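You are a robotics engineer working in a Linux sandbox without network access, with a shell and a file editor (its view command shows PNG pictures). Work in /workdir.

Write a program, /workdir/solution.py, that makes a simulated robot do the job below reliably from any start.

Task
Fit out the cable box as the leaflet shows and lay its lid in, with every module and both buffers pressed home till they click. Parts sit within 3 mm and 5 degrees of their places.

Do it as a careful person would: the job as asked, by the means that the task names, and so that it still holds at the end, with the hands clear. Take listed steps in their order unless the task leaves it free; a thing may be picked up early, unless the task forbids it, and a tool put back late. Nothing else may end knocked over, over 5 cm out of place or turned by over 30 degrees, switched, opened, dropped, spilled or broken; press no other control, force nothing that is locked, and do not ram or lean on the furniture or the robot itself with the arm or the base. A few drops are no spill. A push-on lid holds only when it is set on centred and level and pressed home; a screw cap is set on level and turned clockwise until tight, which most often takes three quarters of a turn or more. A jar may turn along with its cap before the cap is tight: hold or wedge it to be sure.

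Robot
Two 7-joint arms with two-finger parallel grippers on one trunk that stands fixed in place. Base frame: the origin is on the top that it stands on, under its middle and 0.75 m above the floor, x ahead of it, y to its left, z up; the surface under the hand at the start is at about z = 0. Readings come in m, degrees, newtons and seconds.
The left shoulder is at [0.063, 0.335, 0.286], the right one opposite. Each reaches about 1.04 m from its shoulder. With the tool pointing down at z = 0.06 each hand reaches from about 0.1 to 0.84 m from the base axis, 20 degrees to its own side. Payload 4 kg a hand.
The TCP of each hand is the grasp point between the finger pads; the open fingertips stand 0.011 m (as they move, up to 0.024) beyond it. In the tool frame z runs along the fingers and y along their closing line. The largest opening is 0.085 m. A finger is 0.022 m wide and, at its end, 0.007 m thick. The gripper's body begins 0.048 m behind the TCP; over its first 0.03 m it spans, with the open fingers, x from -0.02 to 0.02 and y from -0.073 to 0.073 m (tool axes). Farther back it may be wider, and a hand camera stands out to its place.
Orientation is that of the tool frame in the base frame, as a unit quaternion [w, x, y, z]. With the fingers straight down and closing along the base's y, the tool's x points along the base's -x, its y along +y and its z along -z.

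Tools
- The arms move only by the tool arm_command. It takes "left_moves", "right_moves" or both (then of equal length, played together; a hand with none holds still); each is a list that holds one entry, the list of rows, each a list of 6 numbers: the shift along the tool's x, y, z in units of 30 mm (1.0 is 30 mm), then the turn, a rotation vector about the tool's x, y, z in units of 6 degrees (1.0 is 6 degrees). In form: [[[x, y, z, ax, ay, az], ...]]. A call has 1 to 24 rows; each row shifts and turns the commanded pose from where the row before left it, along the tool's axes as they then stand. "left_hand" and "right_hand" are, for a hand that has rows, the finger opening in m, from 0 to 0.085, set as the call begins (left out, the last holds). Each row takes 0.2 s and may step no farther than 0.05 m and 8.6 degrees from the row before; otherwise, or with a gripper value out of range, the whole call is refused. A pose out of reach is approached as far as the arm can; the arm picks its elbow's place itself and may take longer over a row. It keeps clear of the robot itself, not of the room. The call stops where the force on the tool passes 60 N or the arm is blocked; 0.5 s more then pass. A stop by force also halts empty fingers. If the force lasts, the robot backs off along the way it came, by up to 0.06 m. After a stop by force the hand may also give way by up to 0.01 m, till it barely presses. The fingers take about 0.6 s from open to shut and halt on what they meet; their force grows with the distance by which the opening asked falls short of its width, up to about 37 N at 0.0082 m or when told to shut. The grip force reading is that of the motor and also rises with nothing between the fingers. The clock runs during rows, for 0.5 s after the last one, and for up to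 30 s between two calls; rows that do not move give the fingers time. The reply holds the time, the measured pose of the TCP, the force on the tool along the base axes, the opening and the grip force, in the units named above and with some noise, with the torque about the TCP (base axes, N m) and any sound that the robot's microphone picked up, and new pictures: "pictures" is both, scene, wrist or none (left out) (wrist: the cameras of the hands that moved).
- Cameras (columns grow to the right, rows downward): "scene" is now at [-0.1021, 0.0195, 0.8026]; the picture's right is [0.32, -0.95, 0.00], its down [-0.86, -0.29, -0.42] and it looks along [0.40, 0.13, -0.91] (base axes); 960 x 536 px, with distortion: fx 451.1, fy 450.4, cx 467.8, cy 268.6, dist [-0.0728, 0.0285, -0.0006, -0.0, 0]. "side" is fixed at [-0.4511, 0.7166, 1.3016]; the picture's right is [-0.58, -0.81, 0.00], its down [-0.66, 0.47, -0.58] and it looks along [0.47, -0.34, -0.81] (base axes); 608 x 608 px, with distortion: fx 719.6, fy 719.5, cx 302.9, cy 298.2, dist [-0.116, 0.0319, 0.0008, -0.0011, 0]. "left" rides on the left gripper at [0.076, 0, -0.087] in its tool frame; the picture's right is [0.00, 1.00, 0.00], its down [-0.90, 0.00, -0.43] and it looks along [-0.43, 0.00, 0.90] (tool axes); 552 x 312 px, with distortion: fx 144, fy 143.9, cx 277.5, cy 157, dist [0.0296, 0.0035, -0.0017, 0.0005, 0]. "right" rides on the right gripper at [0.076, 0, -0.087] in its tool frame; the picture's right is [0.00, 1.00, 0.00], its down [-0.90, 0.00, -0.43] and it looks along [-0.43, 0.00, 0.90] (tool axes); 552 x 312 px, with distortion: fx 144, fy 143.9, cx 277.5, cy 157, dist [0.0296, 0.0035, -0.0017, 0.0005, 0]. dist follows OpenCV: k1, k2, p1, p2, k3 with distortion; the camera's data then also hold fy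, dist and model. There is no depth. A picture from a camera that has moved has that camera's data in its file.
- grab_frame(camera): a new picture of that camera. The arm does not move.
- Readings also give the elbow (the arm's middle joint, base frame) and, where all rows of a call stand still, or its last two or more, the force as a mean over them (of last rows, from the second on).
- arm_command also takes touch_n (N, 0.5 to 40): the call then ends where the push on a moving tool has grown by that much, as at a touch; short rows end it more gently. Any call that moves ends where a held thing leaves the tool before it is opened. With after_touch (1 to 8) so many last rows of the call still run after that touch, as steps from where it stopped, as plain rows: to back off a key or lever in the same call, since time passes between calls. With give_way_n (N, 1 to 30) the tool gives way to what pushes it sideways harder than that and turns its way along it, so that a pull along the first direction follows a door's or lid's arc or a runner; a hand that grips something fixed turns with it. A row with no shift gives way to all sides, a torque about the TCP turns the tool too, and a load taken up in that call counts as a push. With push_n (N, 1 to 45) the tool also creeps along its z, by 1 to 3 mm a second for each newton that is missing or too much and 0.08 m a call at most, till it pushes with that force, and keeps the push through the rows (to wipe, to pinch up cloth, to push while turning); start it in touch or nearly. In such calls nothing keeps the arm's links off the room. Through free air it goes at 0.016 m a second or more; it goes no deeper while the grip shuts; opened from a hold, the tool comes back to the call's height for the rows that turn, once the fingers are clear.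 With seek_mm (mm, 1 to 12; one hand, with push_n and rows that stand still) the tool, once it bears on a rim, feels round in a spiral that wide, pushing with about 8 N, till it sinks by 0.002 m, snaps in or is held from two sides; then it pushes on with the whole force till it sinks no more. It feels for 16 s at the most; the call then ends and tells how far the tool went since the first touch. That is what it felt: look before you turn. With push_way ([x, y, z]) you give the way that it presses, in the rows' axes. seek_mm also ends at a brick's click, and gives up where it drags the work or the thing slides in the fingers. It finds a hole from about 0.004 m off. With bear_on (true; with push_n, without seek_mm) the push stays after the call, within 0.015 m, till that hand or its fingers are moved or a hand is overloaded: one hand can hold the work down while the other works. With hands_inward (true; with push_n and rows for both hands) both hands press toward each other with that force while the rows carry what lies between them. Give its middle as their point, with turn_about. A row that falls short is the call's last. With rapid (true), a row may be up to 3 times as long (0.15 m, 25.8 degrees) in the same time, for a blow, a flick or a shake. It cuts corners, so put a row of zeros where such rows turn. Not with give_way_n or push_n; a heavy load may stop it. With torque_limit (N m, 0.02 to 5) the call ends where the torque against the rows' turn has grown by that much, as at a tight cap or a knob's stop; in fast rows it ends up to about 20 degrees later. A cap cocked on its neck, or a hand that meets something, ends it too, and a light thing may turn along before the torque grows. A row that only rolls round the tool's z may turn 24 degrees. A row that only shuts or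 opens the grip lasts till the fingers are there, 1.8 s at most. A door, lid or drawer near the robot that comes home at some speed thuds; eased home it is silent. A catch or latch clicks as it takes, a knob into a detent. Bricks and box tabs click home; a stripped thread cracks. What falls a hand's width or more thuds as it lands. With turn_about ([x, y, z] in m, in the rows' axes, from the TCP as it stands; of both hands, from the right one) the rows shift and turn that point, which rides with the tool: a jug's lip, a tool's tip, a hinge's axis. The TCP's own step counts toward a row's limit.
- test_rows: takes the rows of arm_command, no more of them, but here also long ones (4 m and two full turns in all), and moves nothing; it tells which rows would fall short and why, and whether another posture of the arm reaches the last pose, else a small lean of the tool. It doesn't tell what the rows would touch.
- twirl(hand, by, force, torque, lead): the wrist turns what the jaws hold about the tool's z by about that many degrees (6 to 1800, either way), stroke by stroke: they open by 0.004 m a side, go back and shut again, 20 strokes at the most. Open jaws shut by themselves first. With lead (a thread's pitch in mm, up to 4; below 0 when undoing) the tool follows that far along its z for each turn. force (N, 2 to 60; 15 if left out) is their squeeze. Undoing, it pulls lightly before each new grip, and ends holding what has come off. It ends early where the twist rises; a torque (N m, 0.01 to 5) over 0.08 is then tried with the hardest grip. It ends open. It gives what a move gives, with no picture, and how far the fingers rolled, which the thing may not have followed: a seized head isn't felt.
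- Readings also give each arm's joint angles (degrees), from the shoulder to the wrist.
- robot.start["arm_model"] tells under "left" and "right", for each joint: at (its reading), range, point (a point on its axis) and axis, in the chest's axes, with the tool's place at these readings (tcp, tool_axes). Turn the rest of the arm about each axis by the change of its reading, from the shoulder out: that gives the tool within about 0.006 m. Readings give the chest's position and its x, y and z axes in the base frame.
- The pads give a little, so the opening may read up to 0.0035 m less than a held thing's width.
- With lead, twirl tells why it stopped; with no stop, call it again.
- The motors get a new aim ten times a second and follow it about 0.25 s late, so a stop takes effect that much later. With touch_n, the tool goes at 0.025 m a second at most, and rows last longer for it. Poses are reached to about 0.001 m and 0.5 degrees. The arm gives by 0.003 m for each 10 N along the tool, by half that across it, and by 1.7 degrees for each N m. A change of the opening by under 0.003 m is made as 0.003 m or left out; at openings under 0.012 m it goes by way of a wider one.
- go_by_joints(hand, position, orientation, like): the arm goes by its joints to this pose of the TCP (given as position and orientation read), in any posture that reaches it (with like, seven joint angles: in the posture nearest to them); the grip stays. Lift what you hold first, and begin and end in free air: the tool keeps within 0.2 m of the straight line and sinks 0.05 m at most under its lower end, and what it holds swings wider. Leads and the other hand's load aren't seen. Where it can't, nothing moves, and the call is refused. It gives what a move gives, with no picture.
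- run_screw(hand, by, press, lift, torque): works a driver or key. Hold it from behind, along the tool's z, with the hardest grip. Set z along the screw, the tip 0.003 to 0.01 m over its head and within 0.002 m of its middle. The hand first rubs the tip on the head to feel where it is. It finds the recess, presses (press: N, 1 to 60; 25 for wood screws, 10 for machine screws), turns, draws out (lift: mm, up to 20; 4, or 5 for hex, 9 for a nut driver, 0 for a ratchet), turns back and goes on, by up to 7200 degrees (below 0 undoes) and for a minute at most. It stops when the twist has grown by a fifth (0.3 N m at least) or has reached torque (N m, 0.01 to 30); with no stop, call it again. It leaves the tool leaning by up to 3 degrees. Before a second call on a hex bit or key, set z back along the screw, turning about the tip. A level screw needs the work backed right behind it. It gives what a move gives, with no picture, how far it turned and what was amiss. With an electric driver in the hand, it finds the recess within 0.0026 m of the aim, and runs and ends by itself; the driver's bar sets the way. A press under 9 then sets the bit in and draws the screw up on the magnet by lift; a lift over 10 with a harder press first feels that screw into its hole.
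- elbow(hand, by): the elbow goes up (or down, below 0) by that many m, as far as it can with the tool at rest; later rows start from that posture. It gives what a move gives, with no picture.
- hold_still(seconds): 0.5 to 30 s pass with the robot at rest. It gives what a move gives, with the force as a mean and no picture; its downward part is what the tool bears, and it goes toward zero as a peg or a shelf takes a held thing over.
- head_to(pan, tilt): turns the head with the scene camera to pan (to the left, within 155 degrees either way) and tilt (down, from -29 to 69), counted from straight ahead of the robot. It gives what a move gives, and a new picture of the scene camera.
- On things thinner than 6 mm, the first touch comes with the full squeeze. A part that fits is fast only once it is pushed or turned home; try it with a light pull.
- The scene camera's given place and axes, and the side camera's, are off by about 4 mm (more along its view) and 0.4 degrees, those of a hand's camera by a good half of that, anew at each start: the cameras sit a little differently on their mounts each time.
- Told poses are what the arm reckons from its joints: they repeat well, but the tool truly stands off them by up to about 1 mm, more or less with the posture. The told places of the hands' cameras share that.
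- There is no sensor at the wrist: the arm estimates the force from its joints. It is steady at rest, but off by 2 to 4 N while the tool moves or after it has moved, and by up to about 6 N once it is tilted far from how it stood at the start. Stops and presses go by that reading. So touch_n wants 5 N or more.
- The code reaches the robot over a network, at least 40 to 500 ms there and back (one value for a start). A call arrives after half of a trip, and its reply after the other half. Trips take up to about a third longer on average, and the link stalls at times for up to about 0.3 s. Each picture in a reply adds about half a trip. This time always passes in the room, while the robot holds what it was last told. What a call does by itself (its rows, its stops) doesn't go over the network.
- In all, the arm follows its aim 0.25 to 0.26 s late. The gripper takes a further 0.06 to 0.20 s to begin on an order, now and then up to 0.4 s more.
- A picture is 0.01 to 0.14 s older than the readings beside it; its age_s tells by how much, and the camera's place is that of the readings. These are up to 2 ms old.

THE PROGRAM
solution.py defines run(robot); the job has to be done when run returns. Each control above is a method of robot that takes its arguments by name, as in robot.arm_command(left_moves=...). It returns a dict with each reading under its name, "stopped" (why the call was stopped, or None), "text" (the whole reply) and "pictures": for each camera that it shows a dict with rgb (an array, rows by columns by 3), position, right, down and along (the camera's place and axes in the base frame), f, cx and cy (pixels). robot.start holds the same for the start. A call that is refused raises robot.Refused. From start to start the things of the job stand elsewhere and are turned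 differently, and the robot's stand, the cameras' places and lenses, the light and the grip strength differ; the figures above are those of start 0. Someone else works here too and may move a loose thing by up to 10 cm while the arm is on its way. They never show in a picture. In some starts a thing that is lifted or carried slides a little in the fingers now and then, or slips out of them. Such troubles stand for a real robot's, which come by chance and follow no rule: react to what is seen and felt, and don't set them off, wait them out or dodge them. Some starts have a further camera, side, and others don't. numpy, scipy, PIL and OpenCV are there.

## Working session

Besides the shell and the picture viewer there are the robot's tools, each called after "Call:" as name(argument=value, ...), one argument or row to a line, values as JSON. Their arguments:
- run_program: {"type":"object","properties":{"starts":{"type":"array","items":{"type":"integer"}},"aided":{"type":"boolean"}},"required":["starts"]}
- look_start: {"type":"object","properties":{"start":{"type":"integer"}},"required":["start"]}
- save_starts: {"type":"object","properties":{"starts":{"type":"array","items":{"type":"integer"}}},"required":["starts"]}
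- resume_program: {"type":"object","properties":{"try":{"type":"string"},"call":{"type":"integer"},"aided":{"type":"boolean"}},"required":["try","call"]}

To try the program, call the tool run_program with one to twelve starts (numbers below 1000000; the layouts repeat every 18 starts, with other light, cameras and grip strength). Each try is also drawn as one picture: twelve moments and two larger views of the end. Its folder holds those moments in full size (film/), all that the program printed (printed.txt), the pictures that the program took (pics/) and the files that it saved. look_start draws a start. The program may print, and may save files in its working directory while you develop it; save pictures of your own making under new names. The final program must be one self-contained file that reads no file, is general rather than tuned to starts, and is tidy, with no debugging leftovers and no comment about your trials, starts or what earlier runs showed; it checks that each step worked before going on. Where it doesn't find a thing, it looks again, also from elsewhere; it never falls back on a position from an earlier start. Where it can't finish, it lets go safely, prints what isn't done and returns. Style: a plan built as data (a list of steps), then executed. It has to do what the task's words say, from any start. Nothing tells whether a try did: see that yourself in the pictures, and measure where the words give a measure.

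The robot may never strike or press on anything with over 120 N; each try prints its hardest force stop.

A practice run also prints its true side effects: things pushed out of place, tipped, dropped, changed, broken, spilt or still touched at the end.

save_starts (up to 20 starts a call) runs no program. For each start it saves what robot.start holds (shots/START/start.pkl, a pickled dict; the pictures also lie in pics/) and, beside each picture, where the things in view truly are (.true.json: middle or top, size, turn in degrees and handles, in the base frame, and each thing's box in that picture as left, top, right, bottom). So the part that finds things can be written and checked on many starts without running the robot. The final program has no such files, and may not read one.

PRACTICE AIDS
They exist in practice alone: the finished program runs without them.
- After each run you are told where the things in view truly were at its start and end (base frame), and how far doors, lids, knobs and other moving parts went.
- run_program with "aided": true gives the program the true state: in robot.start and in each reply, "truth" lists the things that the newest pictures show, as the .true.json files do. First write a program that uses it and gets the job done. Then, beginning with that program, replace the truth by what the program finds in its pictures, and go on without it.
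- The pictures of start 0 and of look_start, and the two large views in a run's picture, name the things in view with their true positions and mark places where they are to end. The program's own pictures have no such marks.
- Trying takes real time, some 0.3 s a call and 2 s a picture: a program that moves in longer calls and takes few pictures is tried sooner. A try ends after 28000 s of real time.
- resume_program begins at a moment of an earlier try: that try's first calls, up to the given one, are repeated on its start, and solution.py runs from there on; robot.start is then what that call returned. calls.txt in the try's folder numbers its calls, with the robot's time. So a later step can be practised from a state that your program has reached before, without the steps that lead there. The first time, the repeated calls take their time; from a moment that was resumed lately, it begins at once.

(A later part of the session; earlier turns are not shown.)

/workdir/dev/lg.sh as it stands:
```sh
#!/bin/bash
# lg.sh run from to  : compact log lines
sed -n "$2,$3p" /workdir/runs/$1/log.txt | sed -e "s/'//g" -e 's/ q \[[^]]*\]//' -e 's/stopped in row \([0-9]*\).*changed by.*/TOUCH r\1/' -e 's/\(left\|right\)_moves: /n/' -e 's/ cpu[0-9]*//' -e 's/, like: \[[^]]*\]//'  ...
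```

```bash
cd /workdir && cat src/45_planner.py src/52_bench.py src/55_arm.py; cat dev/ctx.py dev/t_why2.py
```

```text
# ---------------------------------------------------------------- keeping clear of things

MARGIN = 10 * MM
LINK_RADIUS = 0.07
SWIVELS = (0, 25, -25, 50, -50)
ELBOW_UP_FOLDS = ((8, 139, 33), (22, 118, 40), (-8, 130, 58), (8, 90, 82))
UPRIGHT_FOLDS = ((-12, 25, 15), (8, 25, 15))
MAST = (drum(55, (0, 45)) + rod((0, 0, 0), (0, 0, 0.06), 0.042) + block((-112, 82), 32, (82, 102))
        + block((-100, -50), 25, (100, 118)) + rod((0, 0, 0.1), (-0.155, 0, 0.72), 0.024)
        + rod((-0.13, 0, 0.78), (-0.11, 0, 0.85), 0.1))


def link_solids(chain, posture):
    """An arm without its hand."""
    joints = chain.forward(np.array([posture]))[1][0]
    return rod(chain.shoulder, joints[3], 0.06) + rod(joints[3], joints[5], 0.055)


def foot_solids(chain):
    foot = pose((*chain.shoulder[:2], 0))
    return (rod((0, 0, 0), (0, 0, 0.2), 0.048) + rod((0, 0, 0.22), (0, 0, 0.29), 0.068)
            + block(51, 51, (0, 3)) + block((-62, -30), 28, (0, 110), 8)).moved(foot)


class Clearance:
    """Tells how near one arm, with what it holds, comes to the room, and finds ways through it."""

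    def __init__(self, chain, room, floor, hand):
        self.chain, self.room, self.floor, self.hand = chain, room, floor, hand

    def of_hand(self, tools):
        return np.minimum(self.hand.gaps_to(self.room, tools), self.hand.bottoms(tools) - self.floor)

    def of_links(self, postures):
        joints = self.chain.forward(postures)[1]
        centres = np.concatenate([np.linspace(joints[:, 1], joints[:, 3], 9)[4:],
                                  np.linspace(joints[:, 3], joints[:, 5], 7)[1:]])
        return np.minimum(self.room.gaps(centres), centres[..., 2] - self.floor).min(0) - LINK_RADIUS

    def of_arm(self, postures):
        postures = np.asarray(postures)
        return np.minimum(self.of_hand(self.chain.forward(postures)[0]), self.of_links(postures))

    def postures(self, strokes):
        """For each stroke, a row of tool poses, the posture to begin it in and its cost, infinite if out of reach."""
        chosen, costs = np.zeros((len(strokes), 7)), np.full(len(strokes), np.inf)
        wrists = strokes[..., :3, 3] - self.chain.hand * strokes[..., :3, 2] - self.chain.shoulder
        near = (np.abs(np.linalg.norm(wrists, axis=-1) - 0.485) < 0.245).all(1)
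        for swivel, bend in itertools.product(SWIVELS, (1, -1)):
            open_ = np.flatnonzero(near & np.isinf(costs))
            if not len(open_):
                break
            found, slack = self.chain.solve(strokes[open_].reshape(-1, 4, 4), swivel, bend)
            good = (slack > 2) & (found[:, 3] > 20) & (np.abs(found[:, 4]) < 125) & (np.abs(found[:, 5]) > 8)
            good[good] = self.of_links(found[good]) > MARGIN
            cost = np.where(good, 4 / np.maximum(slack, 1) + np.abs(found[:, 6]) / 400 + abs(swivel) / 20, np.inf)
            found = found.reshape(len(open_), -1, 7)
            smooth = np.ptp(found, axis=1).max(1) < 60
            chosen[open_], costs[open_] = found[:, 0], np.where(smooth, cost.reshape(len(open_), -1).max(1), np.inf)
        return chosen, costs

    def passes(self, start, end):
        postures = np.linspace(start, end, 3 + int(np.abs(end - start).max() / 2))
        return all(gaps.min() > min(MARGIN, gaps[0] - MM, max(gaps[-1] - MM, 0))
                   for gaps in (self.of_links(postures), self.of_hand(self.chain.forward(postures)[0])))

    def waypoints(self, start, goal, strays):
        """Postures by which a route may lead: over its ends, folded ones, and so many strays round each of them."""
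        postures = []
        for end in (start, goal):
            tool = self.chain.forward(end[None])[0][0]
            lifted, slack = self.chain.solve([raised(tool, height) for height in (0.04, 0.1, 0.2, 0.3)],
                                             end[2] * self.chain.signs[2], np.sign(end[5] * self.chain.signs[5]))
            postures += list(lifted[slack > 1])
        for swing in np.unique(np.clip(np.add.outer((start[0], goal[0]), (-40, 0, 40)), -170, 170)):
            postures += [folded(swing, fold, roll) for fold in ELBOW_UP_FOLDS + UPRIGHT_FOLDS
                         for roll in (start[6], goal[6])]
        postures = np.vstack([postures, np.random.default_rng(0).normal(np.repeat([start, goal] * 8 + postures, strays, 0), 15)])
        return list(postures[(self.of_arm(postures) > MARGIN) & (self.chain.slack(postures) > 2)])

    def route(self, start, goal, peril=None, strays=0):
        """The shortest and least perilous chain of postures from start to goal whose straight joint moves are clear."""
        nodes = np.array([start, goal] + self.waypoints(start, goal, strays))
        costs = np.linalg.norm((nodes[:, None] - nodes) * (1, 1, 1, 1, 0.6, 0.6, 0.4), axis=2) + 5
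        if peril:
            passing = np.linspace(nodes[:, None], nodes, 9)[1:4:2].reshape(-1, 7)
            perils = peril(self.chain.forward(passing)[0][:, :3, 3]).reshape(2, *costs.shape).mean(0)
            costs *= 1 + (perils + perils.T) / 2
        checked = set()
        while True:
            lengths, previous = dijkstra(costs, indices=1, return_predecessors=True)
            if np.isinf(lengths[0]):
                if strays > 2:
                    raise Trouble("there is no clear way for the arm")
                return self.route(start, goal, peril, strays + 2)
            path = [0]
            while path[-1] != 1:
                path.append(previous[path[-1]])
            for leg in zip(path, path[1:]):
                if leg not in checked and not self.passes(*nodes[list(leg)]):
                    costs[leg] = costs[leg[::-1]] = np.inf
                    break
                checked.add(leg)
            else:
                return nodes[path]


def folded(swing, fold, roll):
    return np.array([swing, fold[0], 0, fold[1], 0, fold[2], roll], float)
# ---------------------------------------------------------------- what is known of the table

TABLE_X, TABLE_Y = (-0.6, 0.6), (-0.7, 0.1)


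@dataclass(eq=False)
class Thing:
    kind: Kind
    place: np.ndarray = field(default_factory=pose)
    found: bool = False
    fitted: bool = False

    @property
    def shape(self):
        return self.kind.shape

    @property
    def middle(self):
        return carry(self.place, self.shape.middle)


class Bench:
    """The table and the things on it. The table's extent is counted from the leaflet."""

    def __init__(self, kinds):
        self.things = [Thing(kind, fitted=kind is BOX) for kind in kinds]
        self.leaflet = None
        self.height = 0.0
        self.mounts = defaultdict(pose)

    @property
    def floor(self):
        """How low the arms may go: a thing that is not found may stand anywhere."""
        return self.height + 2.5 * max((thing.shape.middle[2] for thing in self.things if not thing.found), default=0)

    @property
    def host(self):
        """The box or, once it is on, the frame."""
        return self.the(FRAME if self.the(FRAME).fitted else BOX)

    def the(self, kind):
        return next(thing for thing in self.things if thing.kind is kind)

    def loose(self, kind, place):
        """The part of a kind, not yet fitted, that lies nearest to a place."""
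        return min((thing for thing in self.things if thing.kind is kind and not thing.fitted),
                   key=lambda thing: (not thing.found, apart(thing.place, place)))

    @contextmanager
    def supposing(self):
        """Let things be moved in thought alone."""
        states = [(thing.place, thing.found, thing.fitted) for thing in self.things]
        yield
        for thing, state in zip(self.things, states):
            thing.place, thing.found, thing.fitted = state

    def aloft(self, shape, place):
        """Whether a shape in this pose lies on something other than just the table."""
        flat = any(place[2, :3] @ (rest @ like)[2, :3] > 0.99 for rest in shape.rests for like in shape.likes)
        return not flat or shape.solids.bottoms(place) > self.height + 2 * MM

    def known(self, but=()):
        return [thing for thing in self.things if thing.found and thing not in but]

    def company(self, thing):
        """A thing and all that moves with it."""
        return [other for other in self.things if other is thing or (other.fitted and thing.fitted)]

    def solids(self, but=()):
        return joined(thing.shape.solids.moved(thing.place) for thing in self.known(but))

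    def furniture(self):
        """The leaflet, the wall, and the rest of the room past either end of the table."""
        return Solids() if self.leaflet is None else (LEAFLET_SOLIDS + WALL + FENCES).moved(self.leaflet)

    def peril(self, points):
        """How bad it would be to drop a thing from these points: from high up, or near the table's edge."""
        x, y, _ = np.moveaxis(within(self.leaflet, points), -1, 0)
        border = np.min([x - TABLE_X[0], TABLE_X[1] - x, y - TABLE_Y[0]], 0)
        return 8 * ramp(border, 0.12, 0) + 2 * ramp(points[..., 2] - self.height, 0.14, 0.35)

    def chart(self, cell, border=0.0):
        return Chart(self.leaflet, np.add(TABLE_X, (border, -border)), np.add(TABLE_Y, (border, -border)), cell)

    def move(self, thing, place):
        change = place @ inverse(thing.place)
        for other in self.company(thing):
            other.place, other.found = place if other is thing else change @ other.place, True

    def lose(self, thing):
        for other in self.company(thing):
            other.found = False

    def level(self, height):
        """Note the table's height; all things go up or down with it."""
        for thing in self.known():
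            thing.place = raised(thing.place, height - self.height)
        self.height = height
# ---------------------------------------------------------------- the robot

WIDE_OPEN = 0.085
STILL = [0.0] * 6
TOUCH, FORCE_STOP = 6, 60


class Refusal(Trouble):
    """The robot has refused a call, and nothing has moved."""


class Body:
    """The link to the robot, its newest readings and its cameras."""

    def __init__(self, robot, bench):
        self.robot, self.bench, self.reading, self.clicks = robot, bench, robot.start, 0
        chest = pose(robot.start["chest position"], np.transpose(robot.start["chest axes"]))
        self.arms = [Arm(name, Chain(robot.start["arm_model"][name], chest), self) for name in HANDS]
        self.fixed_cameras = [camera for camera in robot.start["pictures"] if camera not in HANDS]

    def call(self, control, **arguments):
        try:
            reply = getattr(self.robot, control)(**arguments)
        except self.robot.Refused as refusal:
            raise Refusal(f"the robot refused {control}: {refusal}") from None
        if "left_position" in reply:
            self.reading = reply
        sounds = " ".join(line for line in reply["text"].splitlines() if line.startswith("heard"))
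        self.clicks += ("snap" in sounds or "click" in sounds) - ("pop" in sounds)
        return reply

    def stand(self):
        return MAST + joined(foot_solids(arm.chain) for arm in self.arms)

    def blinds(self, but=()):
        """What stands on the table and may hide things."""
        return self.stand() + LEAFLET_SOLIDS.moved(self.bench.leaflet) + self.bench.solids(but)

    def free_arms(self):
        """The arms that may move: while one holds a thing, only that one."""
        return [arm for arm in self.arms if not arm.other.held]

    def views(self, reply):
        robot = self.stand() + joined(arm.solids() for arm in self.arms)
        return [View(camera, picture, self.bench.mounts, robot) for camera, picture in reply["pictures"].items()]

    def overview(self):
        """New views of the cameras that stand in the room."""
        return [view for camera in self.fixed_cameras for view in self.views(self.call("grab_frame", camera=camera))]


class Arm:
    """One arm with its gripper. While it works, the other stands upright and out of the way."""

    def __init__(self, name, chain, body):
        self.name, self.chain, self.body = name, chain, body
        self.held = self.hold = self.grasp = None
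        self.failures = []

    def read(self, name):
        return np.array(self.body.reading[f"{self.name}_{name}"])

    @property
    def tool(self):
        return pose(self.read("position"), Rotation.from_quat(np.roll(self.read("orientation"), -1)).as_matrix())

    @property
    def opening(self):
        return float(np.clip(self.read("grip_width"), 0, WIDE_OPEN))

    @property
    def other(self):
        return next(arm for arm in self.body.arms if arm is not self)

    @property
    def parked(self):
        return self.tool[2, 3] > 1.1

    def solids(self):
        return link_solids(self.chain, self.read("joint angles")) + hand_solids(self.opening).moved(self.tool)

    def clearance(self, without=None, other=None):
        """The room as this arm finds it without a thing, and with the other arm parked unless its solids are given."""
        bench, idle = self.body.bench, self.other
        other = other or link_solids(idle.chain, idle.read("joint angles") if idle.parked else idle.parking())
        moving = without or self.held
        room = (self.body.stand() + other + bench.furniture() + bench.solids(bench.company(moving) if moving else ()))
        load = self.held.shape.solids.moved(self.hold) if self.held else Solids()
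        return Clearance(self.chain, room, bench.floor, hand_solids(self.opening) + load)

    def misgivings(self, tool):
        """A cost for each time that work has failed in about this pose."""
        return sum(1.5 for failure in self.failures if apart(failure, tool) < 0.02
                   and np.trace(failure[:3, :3].T @ tool[:3, :3]) > 2.85)

    def parking(self):
        """The nearest upright posture that is well clear of the wall."""
        now, bench = self.read("joint angles"), self.body.bench
        postures = np.array([folded(swing, fold, np.clip(now[6], -90, 90))
                             for fold in UPRIGHT_FOLDS for swing in range(-150, 151, 15)])
        gaps = Clearance(self.chain, MAST + bench.furniture(), bench.floor, hand_solids(WIDE_OPEN)).of_arm(postures)
        return postures[np.argmin(np.abs(postures[:, 0] - now[0]) + 3 * postures[:, 1] - 30 * gaps / MM)]

    def command(self, control, **arguments):
        reply = self.body.call(control, **arguments)
        if self.held:
            self.body.bench.move(self.held, self.tool @ self.hold)
            narrowed = self.grasp.width - self.opening > min(6 * MM, 0.6 * self.grasp.width)
            if narrowed or "left the tool" in (reply["stopped"] or ""):
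                name, self.held.found, self.held = self.held.kind.name, False, None
                raise Trouble(f"the {name} slipped out of the fingers")
        return reply

    def rows(self, rows, opening=None, **options):
        if opening is not None:
            options[f"{self.name}_hand"] = float(np.clip(opening, 0, WIDE_OPEN))
        return self.command("arm_command", **{f"{self.name}_moves": [rows]}, **options)

    def rows_by(self, goals, step):
        """The rows that lead straight from pose to pose."""
        tools = [self.tool]
        for goal in goals:
            tools += between(tools[-1], goal, step, 6)
        return [np.append(within(last, new[:3, 3]) / (30 * MM), twist(last, new) / 6).tolist()
                for last, new in zip(tools, tools[1:])]

    def reaches(self, goals):
        reply = self.body.call("test_rows", **{f"{self.name}_moves": [self.rows_by(goals, 20 * MM)[:24]]})
        return "fall short" not in reply["text"]

    def glide(self, goal, step=12 * MM, **options):
        """Move the tool straight to a pose, in rows of at most this step. Tells whether it was stopped."""
        rows = self.rows_by([goal], step)
        return any(self.rows(rows[first:first + 24], **options)["stopped"] for first in range(0, len(rows), 24))

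    def feel(self, goal, step=1.5 * MM):
        """Glide towards a pose till the tool meets something. Tells whether it did, as two stops in one place show."""
        stop = None
        while self.glide(goal, step, touch_n=TOUCH):
            if stop is not None and apart(stop, self.tool) < 0.8 * MM:
                return True
            stop = self.tool
        return False

    def press(self, force):
        """Press straight down till the force is reached; the robot then eases off by itself."""
        limit = {"touch_n": force} if force < FORCE_STOP else {}
        self.glide(raised(self.tool, -force * 1.15 * MM), force * 0.05 * MM, **limit)

    def seek(self):
        """Feel round for the opening that the held thing is to sink into."""
        self.rows([STILL] * 2, push_n=10, seek_mm=4, push_way=(-self.tool[2, :3]).tolist())

    def spread(self, opening):
        self.rows([STILL], opening)

    def ready_fingers(self, opening):
        """Set the empty fingers to an opening, away from everything if they might meet something here."""
        before, clearance = self.opening, self.clearance()
        clearance.hand = joined(hand_solids(width) for width in np.linspace(before, opening, 7))
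        if abs(opening - before) > MM and clearance.of_hand(self.tool) < MARGIN / 2:
            self.park()
        self.spread(opening)
        if self.opening > 1.1 * opening + 1.5 * MM:
            self.spread(before)
            raise Trouble(f"something is between the {self.name} fingers")

    def release(self, opening):
        self.held = None
        self.spread(opening)

    def look(self):
        return self.body.views(self.rows([STILL], pictures="wrist"))[0]

    def park(self):
        if not self.parked:
            self.follow(self.parking())

    def travel(self, posture):
        self.other.park()
        self.follow(posture)

    def follow(self, goal):
        """Go to a posture by a route that is clear of everything known."""
        care = {"peril": self.body.bench.peril, "strays": 2} if self.held else {}
        route = self.clearance(other=self.other.solids()).route(self.read("joint angles"), goal, **care)
        for start, end in zip(route, route[1:]):
            self.hop(start, end)

    def hop(self, start, end):
        """Move the joints evenly, in pieces that the robot accepts and along which the tool keeps near a line."""
        tools = self.chain.forward(np.linspace(start, end, 9))[0]
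        path, orientation = tools[:, :3, 3], np.roll(Rotation.from_matrix(tools[-1, :3, :3]).as_quat(), 1)
        sag = min(path[0, 2], path[-1, 2]) - path[:, 2].min()
        if np.linalg.norm(path - np.linspace(path[0], path[-1], 9), axis=1).max() < 0.16 and sag < 0.03:
            with suppress(Refusal):
                reply = self.command("go_by_joints", hand=self.name, position=path[-1].tolist(),
                                     orientation=orientation.tolist(), like=end.tolist())
                if reply["stopped"]:
                    raise Trouble(f"the {self.name} arm was stopped on its way: {reply['stopped']}")
                return
        if np.abs(end - start).max() > 8:
            self.hop(start, (start + end) / 2)
            self.hop((start + end) / 2, end)
        elif self.glide(tools[-1]):
            raise Trouble(f"the {self.name} arm was stopped on its way")
from rec import *
import fake
cv2.setNumThreads(1)
def scene(run,V,n):
    m=V[n].meta; b=Bench(THINGS); b.height=m['height']; b.leaflet=m['leaflet']; b.mounts=V[n].mounts
    for t,(k,p,f) in zip(b.things,m['things']):
        t.fitted=f
        if p is not None: t.place,t.found=p,True
    return Body(fake.Fake(int(run.split('start')[1])%18),b)
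from t_plan import *
def setup(n,k):
    b,body=world(n); f=Fitter(body)
    for step in PLAN[:k+1]:
        seat=f.seat(step); part=min([t for t in b.things if t.kind is step.kind and not t.fitted],key=lambda t:apart(t.place,seat))
        if step is not PLAN[k]: part.place=seat; part.fitted=True
    return b,body,part,seat,step
def why(n,k,at,sel,lim=-1.5):
    b,body,part,seat,step=setup(n,k)
    place,entry=(seat,step.entry) if at else (part.place,0)
    named={'mast':MAST,'feet':joined(foot_solids(a.chain) for a in body.arms),'leaf':LEAFLET_SOLIDS.moved(b.leaflet),**{t.kind.name+str(i):t.shape.solids.moved(t.place) for i,t in enumerate(b.known([part]))}}
    near=lambda S,T:min((round(float(S.gaps_to(r,T).min()*1e3),1),k) for k,r in named.items())
    cs=[a.clearance(without=part) for a in body.arms]
    for gi,g in enumerate(part.shape.grasps):
        if not sel(gi,g): continue
        for like in part.shape.likes:
            tool=place@like@g.tool
            if -tool[2,2]<.45 or hand_solids(g.width).bottoms(tool)<b.height+.0003: continue
            st=np.array([[raised(tool,entry+h) for h in (.066,.006)]+[tool]]); gap=near(hand_solids(g.width+.007),st[0])
            if gap[0]>lim: print(gi,'w%.0f'%(g.width*1e3),'lean %.0f to %.0f'%(np.degrees(np.arccos(min(1,-tool[2,2]))),heading(-tool[:3,2])),gap,[round(c.postures(st)[1][0],1) for c in cs])
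if __name__=='__main__':
    why(9,8,1,lambda i,g:i<2); print(); why(17,8,0,lambda i,g:g.width>.013)
    print([(i,round(g.width*1e3),(g.tool[:3,3]*1e3).round().tolist(),g.tool[:3,2].round(1).tolist()) for i,g in enumerate(BUFFER.shape.grasps) if abs(g.width-.018)<1e-4 or i<3])
```

```bash
cd /workdir && dev/lg.sh 024_start39 120 172 200;  dev/lg.sh 024_start45 112 160 200; grep -n "def box_shape" -A22 src/25_shapes.py
```

```text
boxshift (221.5 -152.9 -8.9 -45.8 0.0) 7.7s
c79 t317 arm {n1, left_hand: 0.023} (-5.3 219.5 1276.7 55.0 28.3) F [2.6, -0.2, -1.8] w22.8
c80 t320 go_ {hand: right} (-294.4 -269.4 125.9 19.1 0.0) F [1.2, 0.9, 0.1] w0.0
c81 t322 go_ {hand: right} (-510.8 -34.1 703.0 -19.8 75.8) F [-2.6, 1.9, 0.1] w0.0
c82 t325 go_ {hand: right} (-31.6 -240.2 1276.7 -71.1 28.1) F [-5.8, 0.3, 2.7] w0.0
c83 t328 go_ {hand: left} (147.4 -121.3 1173.3 -262.3 48.1) F [0.7, 0.8, -1.2] w22.8
c84 t331 go_ {hand: left} (280.8 -369.2 607.3 -247.3 66.2) F [0.4, 1.4, -1.0] w22.8
c85 t334 go_ {hand: left} (248.9 -92.1 142.1 -225.8 0.3) F [1.1, 1.7, 2.3] w22.8
c87 t335 arm {n1, pictures: wrist} (247.5 -92.2 140.6 -225.8 0.3) F [0.9, 1.4, 1.8] w22.8 v24
note box (203.3 -135.1 -8.9 -45.8 0.0) sup 0.98 shown 374 score 0.00 ok
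c88 t336 arm {n1} (247.4 -93.4 141.9 -225.8 0.2) F [1.0, -0.7, 1.1] w22.8
c89 t340 arm {n13, touch_n: 6} (246.6 -91.9 79.9 -225.8 0.4) F [1.1, 0.9, 1.0] w22.8
c90 t343 arm {n12, touch_n: 6} (247.0 -92.8 45.5 -225.8 0.3) F [1.4, 1.0, -0.1] w22.8
c91 t344 arm {n1, left_hand: 0.0} (247.5 -92.5 45.7 -225.7 0.3) F [3.6, 0.2, 1.8] w2.7
c92 t345 arm {n2} (247.5 -92.5 45.7 -225.7 0.3) F [2.4, -1.0, -11.1] w2.7
c93 t346 arm {n7, touch_n: 20} (249.5 -94.1 45.8 -225.9 0.8) F [5.7, -3.5, -0.6] w2.7  TOUCH r5
c94 t348 arm {n2} (249.4 -94.0 45.8 -226.0 0.6) F [5.5, -1.3, 6.7] w2.7
c95 t349 arm {n1, left_hand: 0.023} (249.3 -94.0 45.7 -226.0 0.6) F [2.0, -1.2, -0.5] w22.8
c96 t351 arm {n6} (247.4 -92.5 77.4 -226.0 0.5) F [1.0, 1.3, 0.9] w22.8
c97 t353 arm {n6} (248.7 -93.0 141.6 -225.5 0.3) F [0.2, -0.5, 0.4] w22.8
c98 t354 go_ {hand: left} (200.9 -128.9 154.0 -239.9 0.3) F [2.1, 1.6, -0.5] w22.8
c99 t355 arm {n1, pictures: wrist} (201.0 -128.6 153.8 -239.7 0.2) F [2.2, 1.2, 0.1] w22.8 v25
c100 t356 go_ {hand: left} (73.2 -114.7 114.4 -270.0 0.1) F [2.0, -1.8, 1.3] w22.8
c101 t357 arm {n1, pictures: wrist} (74.0 -115.0 114.5 90.0 0.2) F [1.8, -1.8, 1.2] w22.8 v26
note box (204.9 -135.7 -8.9 -46.1 0.0) sup 0.96 shown 902 score 0.74 ok
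boxshift (221.5 -152.9 -8.9 -45.8 0.0) 7.9s
c102 t366 arm {n1, left_hand: 0.023} (74.0 -115.1 114.5 90.0 0.2) F [1.8, -1.8, 1.1] w22.8
c103 t368 go_ {hand: left} (249.1 -93.1 141.2 -226.0 0.3) F [-0.4, 1.5, 1.5] w22.8
c105 t369 arm {n1, pictures: wrist} (248.7 -93.2 141.0 -226.2 0.1) F [-0.4, 1.5, 1.5] w22.8 v27
note box (204.5 -136.0 -8.9 -46.2 0.0) sup 0.98 shown 379 score 0.00 ok
c106 t370 arm {n1} (248.2 -94.4 141.2 -226.2 0.1) F [0.6, 1.6, 1.1] w22.8
c107 t373 arm {n13, touch_n: 6} (248.9 -93.3 81.4 -226.1 0.3) F [2.9, 0.9, 2.1] w22.8
c108 t376 arm {n13, touch_n: 6} (247.7 -94.9 45.4 -226.2 0.2) F [2.4, 0.4, 1.0] w22.8
c109 t378 arm {n1, left_hand: 0.0} (248.9 -93.6 45.4 -226.1 0.2) F [3.0, 1.8, 0.5] w2.7
c110 t379 arm {n2} (248.9 -93.6 45.4 -226.1 0.3) F [4.8, -0.9, -10.2] w2.7
c111 t380 arm {n6, touch_n: 20} (249.3 -94.6 45.3 -226.2 0.8) F [3.3, -1.5, 1.4] w2.7  TOUCH r5
c112 t381 arm {n2} (249.3 -94.6 45.2 -226.2 0.6) F [2.5, -0.1, 6.5] w2.7
c113 t383 arm {n1, left_hand: 0.023} (249.2 -94.6 45.2 -226.1 0.5) F [1.1, -2.0, 0.7] w22.8
c114 t385 arm {n6} (249.2 -93.8 77.2 -226.1 0.5) F [1.3, -1.3, 0.7] w22.8
c115 t387 arm {n6} (249.2 -94.0 141.1 -226.2 0.3) F [1.8, -0.1, -0.3] w22.8
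c116 t388 go_ {hand: left} (199.9 -129.0 153.7 -239.9 0.2) F [2.0, 1.6, -0.9] w22.8
c117 t389 arm {n1, pictures: wrist} (200.3 -128.7 154.0 -239.9 0.2) F [2.1, 1.5, -0.8] w22.8 v28
c118 t391 go_ {hand: left} (73.4 -115.7 114.5 89.7 0.3) F [1.5, 2.7, 0.6] w22.8
c119 t392 arm {n1, pictures: wrist} (73.4 -115.6 114.5 89.8 0.2) F [1.2, 3.4, 0.6] w22.8 v29
note box (205.3 -136.2 -8.9 -46.2 0.0) sup 0.96 shown 903 score 0.75 ok


boxshift (155.4 41.6 -7.5 -263.0 0.0) 10.7s
c67 t250 arm {n1, right_hand: 0.023} (285.8 123.7 108.6 -119.6 0.3) F [1.0, 1.2, -1.7] w22.7
c68 t252 go_ {hand: right} (213.1 74.0 143.3 -83.1 0.2) F [1.5, 1.7, -1.8] w22.7
c70 t253 arm {n1, pictures: wrist} (213.3 74.0 143.0 -83.2 0.1) F [1.4, 1.8, -2.0] w22.7 v26
note box (152.4 66.5 -7.5 -263.1 0.0) sup 0.95 shown 412 score 0.00 ok
c71 t254 arm {n1} (212.8 73.5 141.7 -83.2 0.1) F [1.0, 0.3, -2.2] w22.7
c72 t257 arm {n12, touch_n: 6} (212.9 73.7 82.7 -82.7 0.1) F [2.2, 0.9, -0.5] w22.7
c73 t260 arm {n13, touch_n: 6} (213.5 73.7 46.4 -83.2 0.5) F [2.5, -0.5, 0.0] w22.7
c74 t262 arm {n1, right_hand: 0.0} (213.0 73.5 47.2 -83.1 0.3) F [1.1, -1.9, -0.2] w2.8
c75 t263 arm {n2} (213.0 73.5 47.2 -83.0 0.3) F [2.3, 1.0, -11.3] w2.8
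c76 t265 arm {n7, touch_n: 20} (216.0 59.8 47.9 -84.9 1.1) F [3.9, 0.9, -4.0] w2.8  TOUCH r7
c77 t266 arm {n3} (216.0 59.9 47.9 -84.9 1.0) F [3.5, -4.0, 0.9] w2.8
c78 t268 arm {n1, right_hand: 0.023} (216.1 60.0 48.0 -85.1 1.0) F [0.9, 1.4, -1.9] w22.7
c79 t269 arm {n6} (214.6 61.4 79.6 -84.5 1.4) F [1.3, 0.9, -3.4] w22.7
c80 t271 arm {n6} (213.5 74.2 142.9 -82.9 0.2) F [-0.1, 1.3, -2.6] w22.7
c81 t273 go_ {hand: right} (155.0 46.0 155.3 -89.8 0.2) F [2.3, 2.0, -1.5] w22.7
c82 t274 arm {n1, pictures: wrist} (155.2 46.5 155.4 -89.8 0.1) F [2.3, 1.9, -1.8] w22.7 v27
c83 t275 go_ {hand: right} (258.9 -28.6 115.6 -120.0 0.1) F [-0.1, 0.2, -2.5] w22.7
c84 t276 arm {n1, pictures: wrist} (259.1 -28.0 116.0 -119.9 0.3) F [0.2, 0.0, -2.4] w22.7 v28
note box (155.1 55.4 -7.5 -265.0 0.0) sup 0.86 shown 925 score 0.65 ok
boxshift (155.4 41.6 -7.5 -263.0 0.0) 10.0s
c85 t287 arm {n1, right_hand: 0.023} (259.0 -28.1 116.0 -119.9 0.3) F [0.0, 0.2, -2.6] w22.7
c86 t289 go_ {hand: right} (215.9 60.8 143.2 -85.1 0.2) F [2.4, 1.5, -1.5] w22.7
c88 t290 arm {n1, pictures: wrist} (216.0 60.5 143.1 -85.1 0.2) F [2.6, 1.2, -1.6] w22.7 v29
note box (155.2 55.5 -7.5 -265.1 0.0) sup 0.96 shown 410 score 0.00 ok
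c89 t291 arm {n1} (216.6 61.2 142.1 -85.2 0.2) F [2.1, 1.3, -1.4] w22.7
c90 t294 arm {n12, touch_n: 6} (214.7 60.7 82.0 -85.1 0.1) F [1.0, 1.1, -0.4] w22.7
c91 t297 arm {n12, touch_n: 6} (215.7 60.8 45.9 -84.8 0.4) F [0.8, 0.1, -1.2] w22.7
c92 t298 arm {n1, right_hand: 0.0} (216.2 60.9 46.1 -85.1 0.3) F [3.2, 1.6, 0.0] w2.8
c93 t299 arm {n3} (216.0 61.0 46.1 -85.1 0.3) F [3.0, 2.3, -10.6] w2.8
c94 t301 arm {n4, touch_n: 20} (216.0 55.8 48.2 -84.8 1.1) F [2.7, 15.7, -22.5] w3.2
c95 t302 arm {n2} (216.7 56.1 46.4 -84.8 0.9) F [2.2, 13.7, -18.4] w3.2
c96 t304 arm {n1, right_hand: 0.023} (216.7 56.1 46.4 -85.4 0.9) F [0.6, 0.7, -1.9] w22.7
c97 t306 arm {n7} (216.1 49.3 87.1 -83.0 0.2) F [0.3, 1.3, -1.9] w22.7
c98 t307 arm {n5} (215.6 61.0 142.4 -84.8 0.3) F [1.8, 0.8, -2.0] w22.7
c99 t309 go_ {hand: right} (156.0 42.8 155.8 -90.0 0.0) F [2.7, 1.0, -0.5] w22.7
c100 t310 arm {n1, pictures: wrist} (156.1 42.5 155.5 -89.9 0.0) F [3.6, 1.6, -0.7] w22.7 v30
c101 t312 go_ {hand: right} (259.8 -32.0 115.9 -120.0 0.3) F [0.5, 0.2, -2.4] w22.7
c102 t312 arm {n1, pictures: wrist} (259.7 -31.7 116.2 -120.0 0.3) F [0.2, 0.3, -2.0] w22.7 v31
note box (156.0 51.2 -7.5 -265.4 0.0) sup 0.87 shown 920 score 0.65 ok
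boxshift (155.4 41.6 -7.5 -263.0 0.0) 9.3s

128:def box_shape():
129-    walls = (block(160, 62.5, (0, 3)) + block(160, (59.5, 62.5), (3, 58)).paired("y")
130-             + (block((157, 160), 59.5, (3, 32)) + block((157, 160), (15, 59.5), (32, 58)).paired("y")).paired("x"))
131-    webs = joined(block(x, (-6.6, 30.6), (3, 24)) for x in ((20.9, 34.1), (75.9, 89.1), (130.9, 140)))
132-    solids = walls + webs.paired("x") + block(140, (-14, -6.6), (3, 24)) + block(140, (30.6, 38), (3, 24))
133-    grasps = [grasp for y in (-61, 61) for grasp in pinches((0, y, 45), ALONG_Y, 3, [(15, 0)], range(-45, 46, 15))]
134-    return Shape(solids, rims(solids) + oblong(30, (-50, -30), 4), grasps, [UPRIGHT])
135-
136-
137-def frame_shape():
138-    rails = (block(152, (-70.3, -52.6), (15, 18)) + block(152, (51.8, 70.3), (15, 18))
139-             + block(160, (61.4, 70.3), (18, 22)) + block(165, (64, 67), (0, 15)).paired("y"))
140-    end = (block((152, 167.6), 70.3, (15, 18)) + block((160, 167.6), (-41.6, 70.3), (18, 22))
141-           + block((152, 167.6), (-70.3, -41.6), (18, 22)) + block((162, 165), (22, 64), (0, 15)).paired("y")
142-           + block((120.3, 149), (-55, -25.3), (0, 5.7)))
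143-    solids = rails + end.paired("x")
144-    grasps = [grasp for y, cost in ((61.2, 0), (-61.4, 4))
145-              for grasp in pinches((0, y, 18), ALONG_Y, 17.5, [(14, 0), (8, 0)], range(-45, 46, 15), cost=cost)]
146-    return Shape(solids, rims(solids) + ring(3, 5.7, -130, -35) + ring(3, 5.7, 130, -35), grasps, [UPRIGHT], 1,
147-                 pokes((0, 66, 22)))
148-
149-
150-def lid_shape():
```

```bash
cd /workdir && dev/lg.sh 024_start45 352 452 230 | grep -v "go_" | head -90
```

```text
move charger left SEAT take 0.5 (145.4 -240.5 33.6 -117.6 15.0) op65 give 0.8 (140.0 101.4 41.6 -265.5 15.0) op57 0.4s
c225 t547 arm {n1, left_hand: 0.065} (86.1 -165.4 44.0 60.1 0.1) F [1.9, 1.4, 0.4] w65.1
c229 t558 arm {n1, pictures: wrist} (145.5 -240.3 99.8 -117.5 15.0) F [1.5, 1.3, 0.4] w65.1 v55
note charger (142.7 -244.5 -7.5 -117.5 0.0) sup 0.94 shown 79 score 0.00 ok
c230 t559 arm {n1} (144.8 -241.5 99.2 -117.4 14.9) F [1.3, 1.2, 0.8] w65.1
c231 t562 arm {n12, touch_n: 6} (144.7 -240.9 39.4 -117.5 14.9) F [2.5, 0.6, 0.0] w65.1
c232 t563 arm {n2, touch_n: 6} (143.8 -242.1 33.5 -117.5 15.0) F [1.9, 0.4, 0.1] w65.1
c233 t565 arm {n1, left_hand: 0.0} (143.8 -241.8 33.5 -117.4 15.4) F [1.8, 1.0, -0.5] w44.8
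c234 t566 arm {n2} (144.0 -241.5 40.4 -117.5 15.4) F [1.7, 1.5, -1.0] w44.8
c235 t567 arm {n5} (145.7 -240.8 99.8 -117.4 14.9) F [2.8, 1.0, -0.4] w44.8
c239 t577 arm {n1, pictures: wrist} (139.7 101.4 123.2 -265.7 15.0) F [2.9, 0.0, -0.1] w44.8 v56
note charger (139.3 105.2 79.4 -85.8 0.1) sup 0.73 shown 82 score 0.00 ok
hold [0.7 0.1 2.7] [ 0.  -0.1  0.1]
note box (155.8 50.5 -7.5 -265.4 0.0) sup 0.94 shown 281 score 0.00 ok
c240 t580 arm {n12, touch_n: 6} (140.0 101.0 66.0 -265.1 15.1) F [3.0, 1.3, 0.5] w44.8
c241 t581 arm {n1, pictures: wrist} (140.0 100.8 66.3 -265.1 15.0) F [3.1, 1.3, 0.4] w44.8 v57
note charger (139.8 104.6 22.5 -85.0 0.1) sup 0.67 shown 82 score 0.00 ok
hold [ 0.7 -0.1  2.7] [ 0.  -0.1 -0.1]
note box (156.2 50.5 -7.5 -265.4 0.0) sup 0.83 shown 300 score 0.00 ok
c242 t582 arm {n1, touch_n: 6} (139.9 100.8 66.1 -265.7 15.0) F [2.9, 1.4, 0.5] w44.8
c243 t583 arm {n3, touch_n: 6} (140.9 99.9 62.4 -265.7 15.0) F [3.2, 1.9, -0.1] w44.8
c244 t585 arm {n17, touch_n: 6} (139.7 99.4 57.4 -265.5 15.0) F [2.5, 2.2, 1.4] w44.8  TOUCH r6
c245 t586 arm {n13, touch_n: 6} (139.8 99.5 57.4 -265.7 15.0) F [2.0, 1.8, 0.0] w44.8  TOUCH r3
c246 t594 arm {n2, push_n: 10, seek_mm: 4, push_way: [0.26, -0.0, 0.966]} (140.8 100.1 57.6 -265.0 14.3) F [1.2, 0.4, 2.2] w44.8  stopped in row 2 (left hand): it sank and bears again, or is held from two sides; the commanded pose
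c247 t595 arm {n13, touch_n: 6} (140.8 100.1 57.1 -265.0 14.3) F [1.7, 0.9, 1.3] w44.8  TOUCH r3
c248 t596 arm {n13, touch_n: 6} (140.7 100.1 57.2 -265.0 14.3) F [2.0, 1.3, 1.1] w44.8  TOUCH r3
c249 t599 arm {n23, touch_n: 25} (140.4 100.2 55.2 -265.3 14.5) F [1.8, 1.3, 4.1] w44.8  TOUCH r11
c250 t601 arm {n23, touch_n: 40} (140.4 100.1 54.8 -265.3 14.5) F [2.8, 1.4, 4.3] w44.8  TOUCH r9
c251 t607 arm {n2, push_n: 10, seek_mm: 4, push_way: [0.249, -0.017, 0.968]} (139.8 99.7 55.9 -265.3 14.7) F [3.3, 0.7, 5.7] w44.8  stopped in row 2 (left hand): it sank and bears again, or is held from two sides; the commanded po
c252 t608 arm {n12, touch_n: 6} (139.8 99.6 56.1 -265.3 14.8) F [2.8, 0.7, 2.7] w44.8  TOUCH r3
c253 t609 arm {n12, touch_n: 6} (139.8 99.6 56.3 -265.3 14.8) F [2.6, 0.5, 2.0] w44.8  TOUCH r3
c254 t612 arm {n23, touch_n: 25} (139.7 99.8 54.7 -265.3 14.8) F [2.4, 0.7, 3.1] w44.8  TOUCH r10
c255 t614 arm {n23, touch_n: 40} (139.6 99.9 54.5 -265.3 14.8) F [2.3, 1.1, 2.6] w44.8  TOUCH r9
c256 t615 arm {n2} (140.2 101.0 72.4 -265.4 14.4) F [2.6, 0.8, 0.7] w44.8
entered False [-0.1  0.1 28. ]
c257 t616 arm {n1, pictures: wrist} (140.3 101.1 72.2 -265.4 14.4) F [2.6, 0.8, 0.6] w44.8 v58
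note charger (139.8 104.4 28.9 -85.4 0.7) sup 0.56 shown 82 score 0.00 ok
hold [ 0.6 -0.   2.2] [ 0. -0. -0.]
note box (156.1 50.3 -7.5 -265.4 0.0) sup 0.86 shown 302 score 0.00 ok
c258 t617 arm {n2, touch_n: 6} (139.7 100.5 65.8 -265.9 15.2) F [2.7, 1.1, 1.7] w44.8
c259 t618 arm {n1, pictures: wrist} (139.6 100.5 66.1 -265.9 15.1) F [2.8, 1.3, 1.6] w44.8 v59
note charger (139.5 104.3 22.7 -85.9 0.3) sup 0.51 shown 82 score 0.00 ok
hold [0.7 0.  2.2] [ 0. -0.  0.]
note box (156.1 50.5 -7.5 -265.5 0.0) sup 0.81 shown 294 score 0.00 ok
c260 t619 arm {n1, touch_n: 6} (140.5 100.8 65.8 -265.4 15.0) F [2.5, 1.1, 1.3] w44.8
c261 t620 arm {n3, touch_n: 6} (140.0 100.9 61.5 -265.4 15.1) F [3.0, 0.8, 0.8] w44.8
c262 t622 arm {n16, touch_n: 6} (140.2 99.4 56.9 -265.4 15.2) F [2.3, 1.2, 1.9] w44.8  TOUCH r7
c263 t623 arm {n13, touch_n: 6} (140.2 99.4 57.0 -265.4 15.1) F [2.5, 1.3, 1.8] w44.8  TOUCH r3
c264 t631 arm {n2, push_n: 10, seek_mm: 4, push_way: [0.26, -0.008, 0.966]} (140.8 99.9 57.4 -265.0 14.4) F [1.7, 1.4, 2.0] w44.8  stopped in row 2 (left hand): it sank and bears again, or is held from two sides; the commanded pos
c265 t633 arm {n13, touch_n: 6} (140.8 99.9 57.0 -265.0 14.4) F [1.6, 1.2, 0.4] w44.8  TOUCH r3
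c266 t634 arm {n13, touch_n: 6} (140.8 99.9 57.2 -265.0 14.4) F [1.5, 1.5, 0.3] w44.8  TOUCH r3
c267 t636 arm {n23, touch_n: 25} (140.9 99.9 55.1 -265.3 14.7) F [1.6, 0.9, 0.8] w44.8  TOUCH r9
c268 t639 arm {n23, touch_n: 40} (140.6 100.0 54.8 -265.3 14.6) F [2.4, 1.7, 0.6] w44.8  TOUCH r9
c269 t656 arm {n2, push_n: 10, seek_mm: 4, push_way: [0.252, -0.019, 0.968]} (139.2 99.8 56.4 -265.0 14.9) F [3.2, -6.0, 6.8] w44.8   []
c270 t657 arm {n13, touch_n: 6} (139.2 99.5 56.9 -265.2 15.0) F [2.3, 1.2, 3.6] w44.8  TOUCH r3
c271 t658 arm {n13, touch_n: 6} (139.1 99.5 56.6 -265.3 15.2) F [2.2, 0.9, 0.9] w44.8  TOUCH r3
c272 t661 arm {n23, touch_n: 25} (139.1 99.6 55.0 -265.5 15.1) F [1.3, 0.7, 1.6] w44.8  TOUCH r10
c273 t663 arm {n23, touch_n: 40} (139.2 99.6 54.9 -265.4 15.4) F [0.7, 0.8, 2.6] w44.8  TOUCH r9
c274 t664 arm {n2} (139.8 100.8 71.9 -265.0 14.4) F [3.6, 0.7, -1.4] w44.8
entered False [-0.3  0.2 27.9]
c275 t665 arm {n1, pictures: wrist} (139.9 100.9 71.7 -265.0 14.5) F [3.6, 0.7, -1.4] w44.8 v60
note charger (139.8 104.2 28.7 -85.1 0.5) sup 0.54 shown 82 score 0.00 ok
hold [ 0.5 -0.   1.8] [-0. -0.  0.]
note box (156.4 50.4 -7.5 -265.4 0.0) sup 0.82 shown 302 score 0.00 ok
c276 t666 arm {n2, touch_n: 6} (140.9 100.6 65.8 -265.4 15.2) F [2.6, 1.8, -0.8] w44.8
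c277 t667 arm {n1, pictures: wrist} (140.5 100.8 65.6 -265.4 15.2) F [1.9, 1.8, -0.9] w44.8 v61
note charger (140.0 104.6 22.3 -85.5 0.3) sup 0.51 shown 82 score 0.00 ok
hold [0.7 0.  2.2] [-0.  -0.   0.1]
note box (155.9 50.3 -7.5 -265.4 0.0) sup 0.87 shown 291 score 0.00 ok
c278 t668 arm {n1, touch_n: 6} (140.0 99.8 65.6 -265.3 15.1) F [1.8, 1.9, -0.6] w44.8
c279 t669 arm {n3, touch_n: 6} (139.6 101.2 62.2 -265.4 14.8) F [1.6, 1.5, -0.7] w44.8
c280 t671 arm {n17, touch_n: 6} (139.5 100.5 57.3 -265.4 14.8) F [1.7, 1.2, -0.4] w44.8  TOUCH r5
c281 t672 arm {n13, touch_n: 6} (139.4 100.3 57.2 -265.4 14.6) F [1.9, 0.6, 0.7] w44.8  TOUCH r2
c282 t678 arm {n2, push_n: 10, seek_mm: 4, push_way: [0.253, 0.005, 0.968]} (138.8 98.2 57.3 -265.7 15.0) F [2.6, 0.5, 2.8] w44.8  stopped in row 2 (left hand): it sank and bears again, or is held from two sides; the commanded pos
c283 t679 arm {n13, touch_n: 6} (138.8 98.3 57.3 -265.7 15.0) F [2.6, 1.0, 0.9] w44.8  TOUCH r3
c284 t680 arm {n13, touch_n: 6} (138.8 98.2 57.3 -265.7 15.0) F [2.0, 1.4, 0.9] w44.8  TOUCH r3
c285 t683 arm {n23, touch_n: 25} (138.9 98.1 56.8 -265.7 15.2) F [2.0, 1.7, 5.5] w44.8  TOUCH r10
c286 t685 arm {n23, touch_n: 40} (138.9 98.6 55.8 -265.5 15.2) F [0.8, 1.5, 3.7] w44.8  TOUCH r9
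c287 t702 arm {n2, push_n: 10, seek_mm: 4, push_way: [0.261, 0.023, 0.965]} (140.3 98.9 57.1 -266.3 14.6) F [-13.6, -7.0, 7.0] w44.8   []
c288 t703 arm {n13, touch_n: 6} (140.4 98.7 57.3 -265.9 14.7) F [1.2, 1.0, 2.9] w44.8  TOUCH r3
c289 t705 arm {n13, touch_n: 6} (140.4 98.7 57.3 -265.9 14.9) F [1.9, 1.3, 1.4] w44.8  TOUCH r3
c290 t707 arm {n23, touch_n: 25} (140.4 98.6 56.9 -265.7 15.0) F [1.7, 1.3, 3.8] w44.8  TOUCH r10
c291 t710 arm {n23, touch_n: 40} (140.0 98.4 57.0 -265.9 15.2) F [2.0, 1.3, 7.7] w44.8  TOUCH r10
c292 t711 arm {n2} (141.0 101.3 69.8 -265.5 14.2) F [1.0, 1.0, -1.0] w44.8
entered False [ 0.1 -0.9 25.9]
c293 t712 arm {n5} (139.5 101.3 124.6 -265.6 15.2) F [2.5, 1.5, -0.8] w44.8
PRINT While trying to click the charger into bay 4: the charger does not go in.
```

```bash
cd /workdir && grep -n -B6 -A1 "fall short" runs/024_start65/log.txt | grep -E "move|fall short|go_" | cut -c1-330
```

```text
461-   c go_by_joints {'hand': 'right', 'like': [76.0, 59.0, 0.0, 50.0, -14.0, 63.0, -118.0]} REFUSED the robot refused go_by_joints: it found no way there; nothing moved
462-   c284 t723 cpu112 go_ {'hand': 'right', 'like': [76.0, 60.0, -0.0, 50.0, -14.0, 63.0, -105.0]} (160.0 367.4 92.7 | yaw -215.5 tilt 15.1) q [76, 60, 0, 50, -15, 63, -105] F [0.9, 0.6, -1.0] w32.3   
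463-   c go_by_joints {'hand': 'right', 'like': [76.0, 59.0, 0.0, 50.0, -14.0, 63.0, -118.0]} REFUSED the robot refused go_by_joints: it found no way there; nothing moved
464-   c285 t724 cpu112 go_ {'hand': 'right', 'like': [76.0, 59.0, -0.0, 50.0, -14.0, 63.0, -112.0]} (159.2 368.6 94.3 | yaw -221.3 tilt 15.0) q [77, 60, 2, 50, -16, 63, -111] F [2.2, 0.3, -0.6] w32.3   
465-   c go_by_joints {'hand': 'right', 'like': [76.0, 59.0, 0.0, 50.0, -14.0, 63.0, -118.0]} REFUSED the robot refused go_by_joints: it found no way there; nothing moved
466-   c286 t725 cpu112 arm {'right_moves': 2} (158.2 369.0 95.6 | yaw -224.8 tilt 15.0) q [77, 59, 2, 50, -16, 63, -114] F [0.2, -0.5, -0.1] w32.3   
467:   c287 test_rows {'right_moves': 4} right hand would fall short: row 1, 2, 3 (row 1: the arm would meet the robot's body; short by 0.01 m and 0.0 degrees; no clear posture reaches the last pose from here; it does with the tool turned by
468:PRINT While trying to slide a grommet into the right notch: the right arm would fall short.
469-   c288 t728 cpu112 go_ {'hand': 'right', 'like': [73.0, 62.0, 0.0, 45.0, -21.0, 70.0, -96.0]} (168.3 364.8 105.6 | yaw -210.0 tilt 20.0) q [72, 62, 0, 45, -20, 70, -96] F [1.1, 0.7, -0.2] w32.3   
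484-   c go_by_joints {'hand': 'right', 'like': [76.0, 59.0, 0.0, 50.0, -14.0, 63.0, -118.0]} REFUSED the robot refused go_by_joints: it found no way there; nothing moved
485-   c296 t755 cpu113 go_ {'hand': 'right', 'like': [76.0, 60.0, -0.0, 50.0, -14.0, 63.0, -105.0]} (161.0 367.5 92.5 | yaw -214.8 tilt 15.0) q [76, 60, 1, 50, -15, 63, -105] F [0.4, 0.8, -0.8] w32.3   
486-   c go_by_joints {'hand': 'right', 'like': [76.0, 59.0, 0.0, 50.0, -14.0, 63.0, -118.0]} REFUSED the robot refused go_by_joints: it found no way there; nothing moved
487-   c297 t756 cpu113 go_ {'hand': 'right', 'like': [76.0, 60.0, -0.0, 50.0, -14.0, 63.0, -111.0]} (159.5 368.4 94.5 | yaw -220.9 tilt 15.2) q [76, 60, 0, 50, -15, 63, -111] F [1.3, -1.0, 1.1] w32.3   
488-   c go_by_joints {'hand': 'right', 'like': [76.0, 59.0, 0.0, 50.0, -14.0, 63.0, -118.0]} REFUSED the robot refused go_by_joints: it found no way there; nothing moved
489-   c298 t757 cpu113 arm {'right_moves': 2} (159.1 368.6 95.6 | yaw -225.0 tilt 14.8) q [77, 60, 2, 50, -15, 63, -115] F [0.1, -1.4, -0.5] w32.3   
490:   c299 test_rows {'right_moves': 4} right hand would fall short: row 1, 2, 3 (row 1: the arm would meet the robot's body; short by 0.02 m and 1.0 degrees; no clear posture reaches the last pose from here; it does with the tool turned by
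491:PRINT While trying to slide a grommet into the right notch: the right arm would fall short.
492-   c300 t759 cpu113 go_ {'hand': 'right', 'like': [73.0, 62.0, 0.0, 45.0, -21.0, 70.0, -96.0]} (168.2 364.7 106.2 | yaw -210.1 tilt 19.8) q [73, 62, 0, 44, -20, 70, -97] F [0.2, -1.0, -0.7] w32.3   
```

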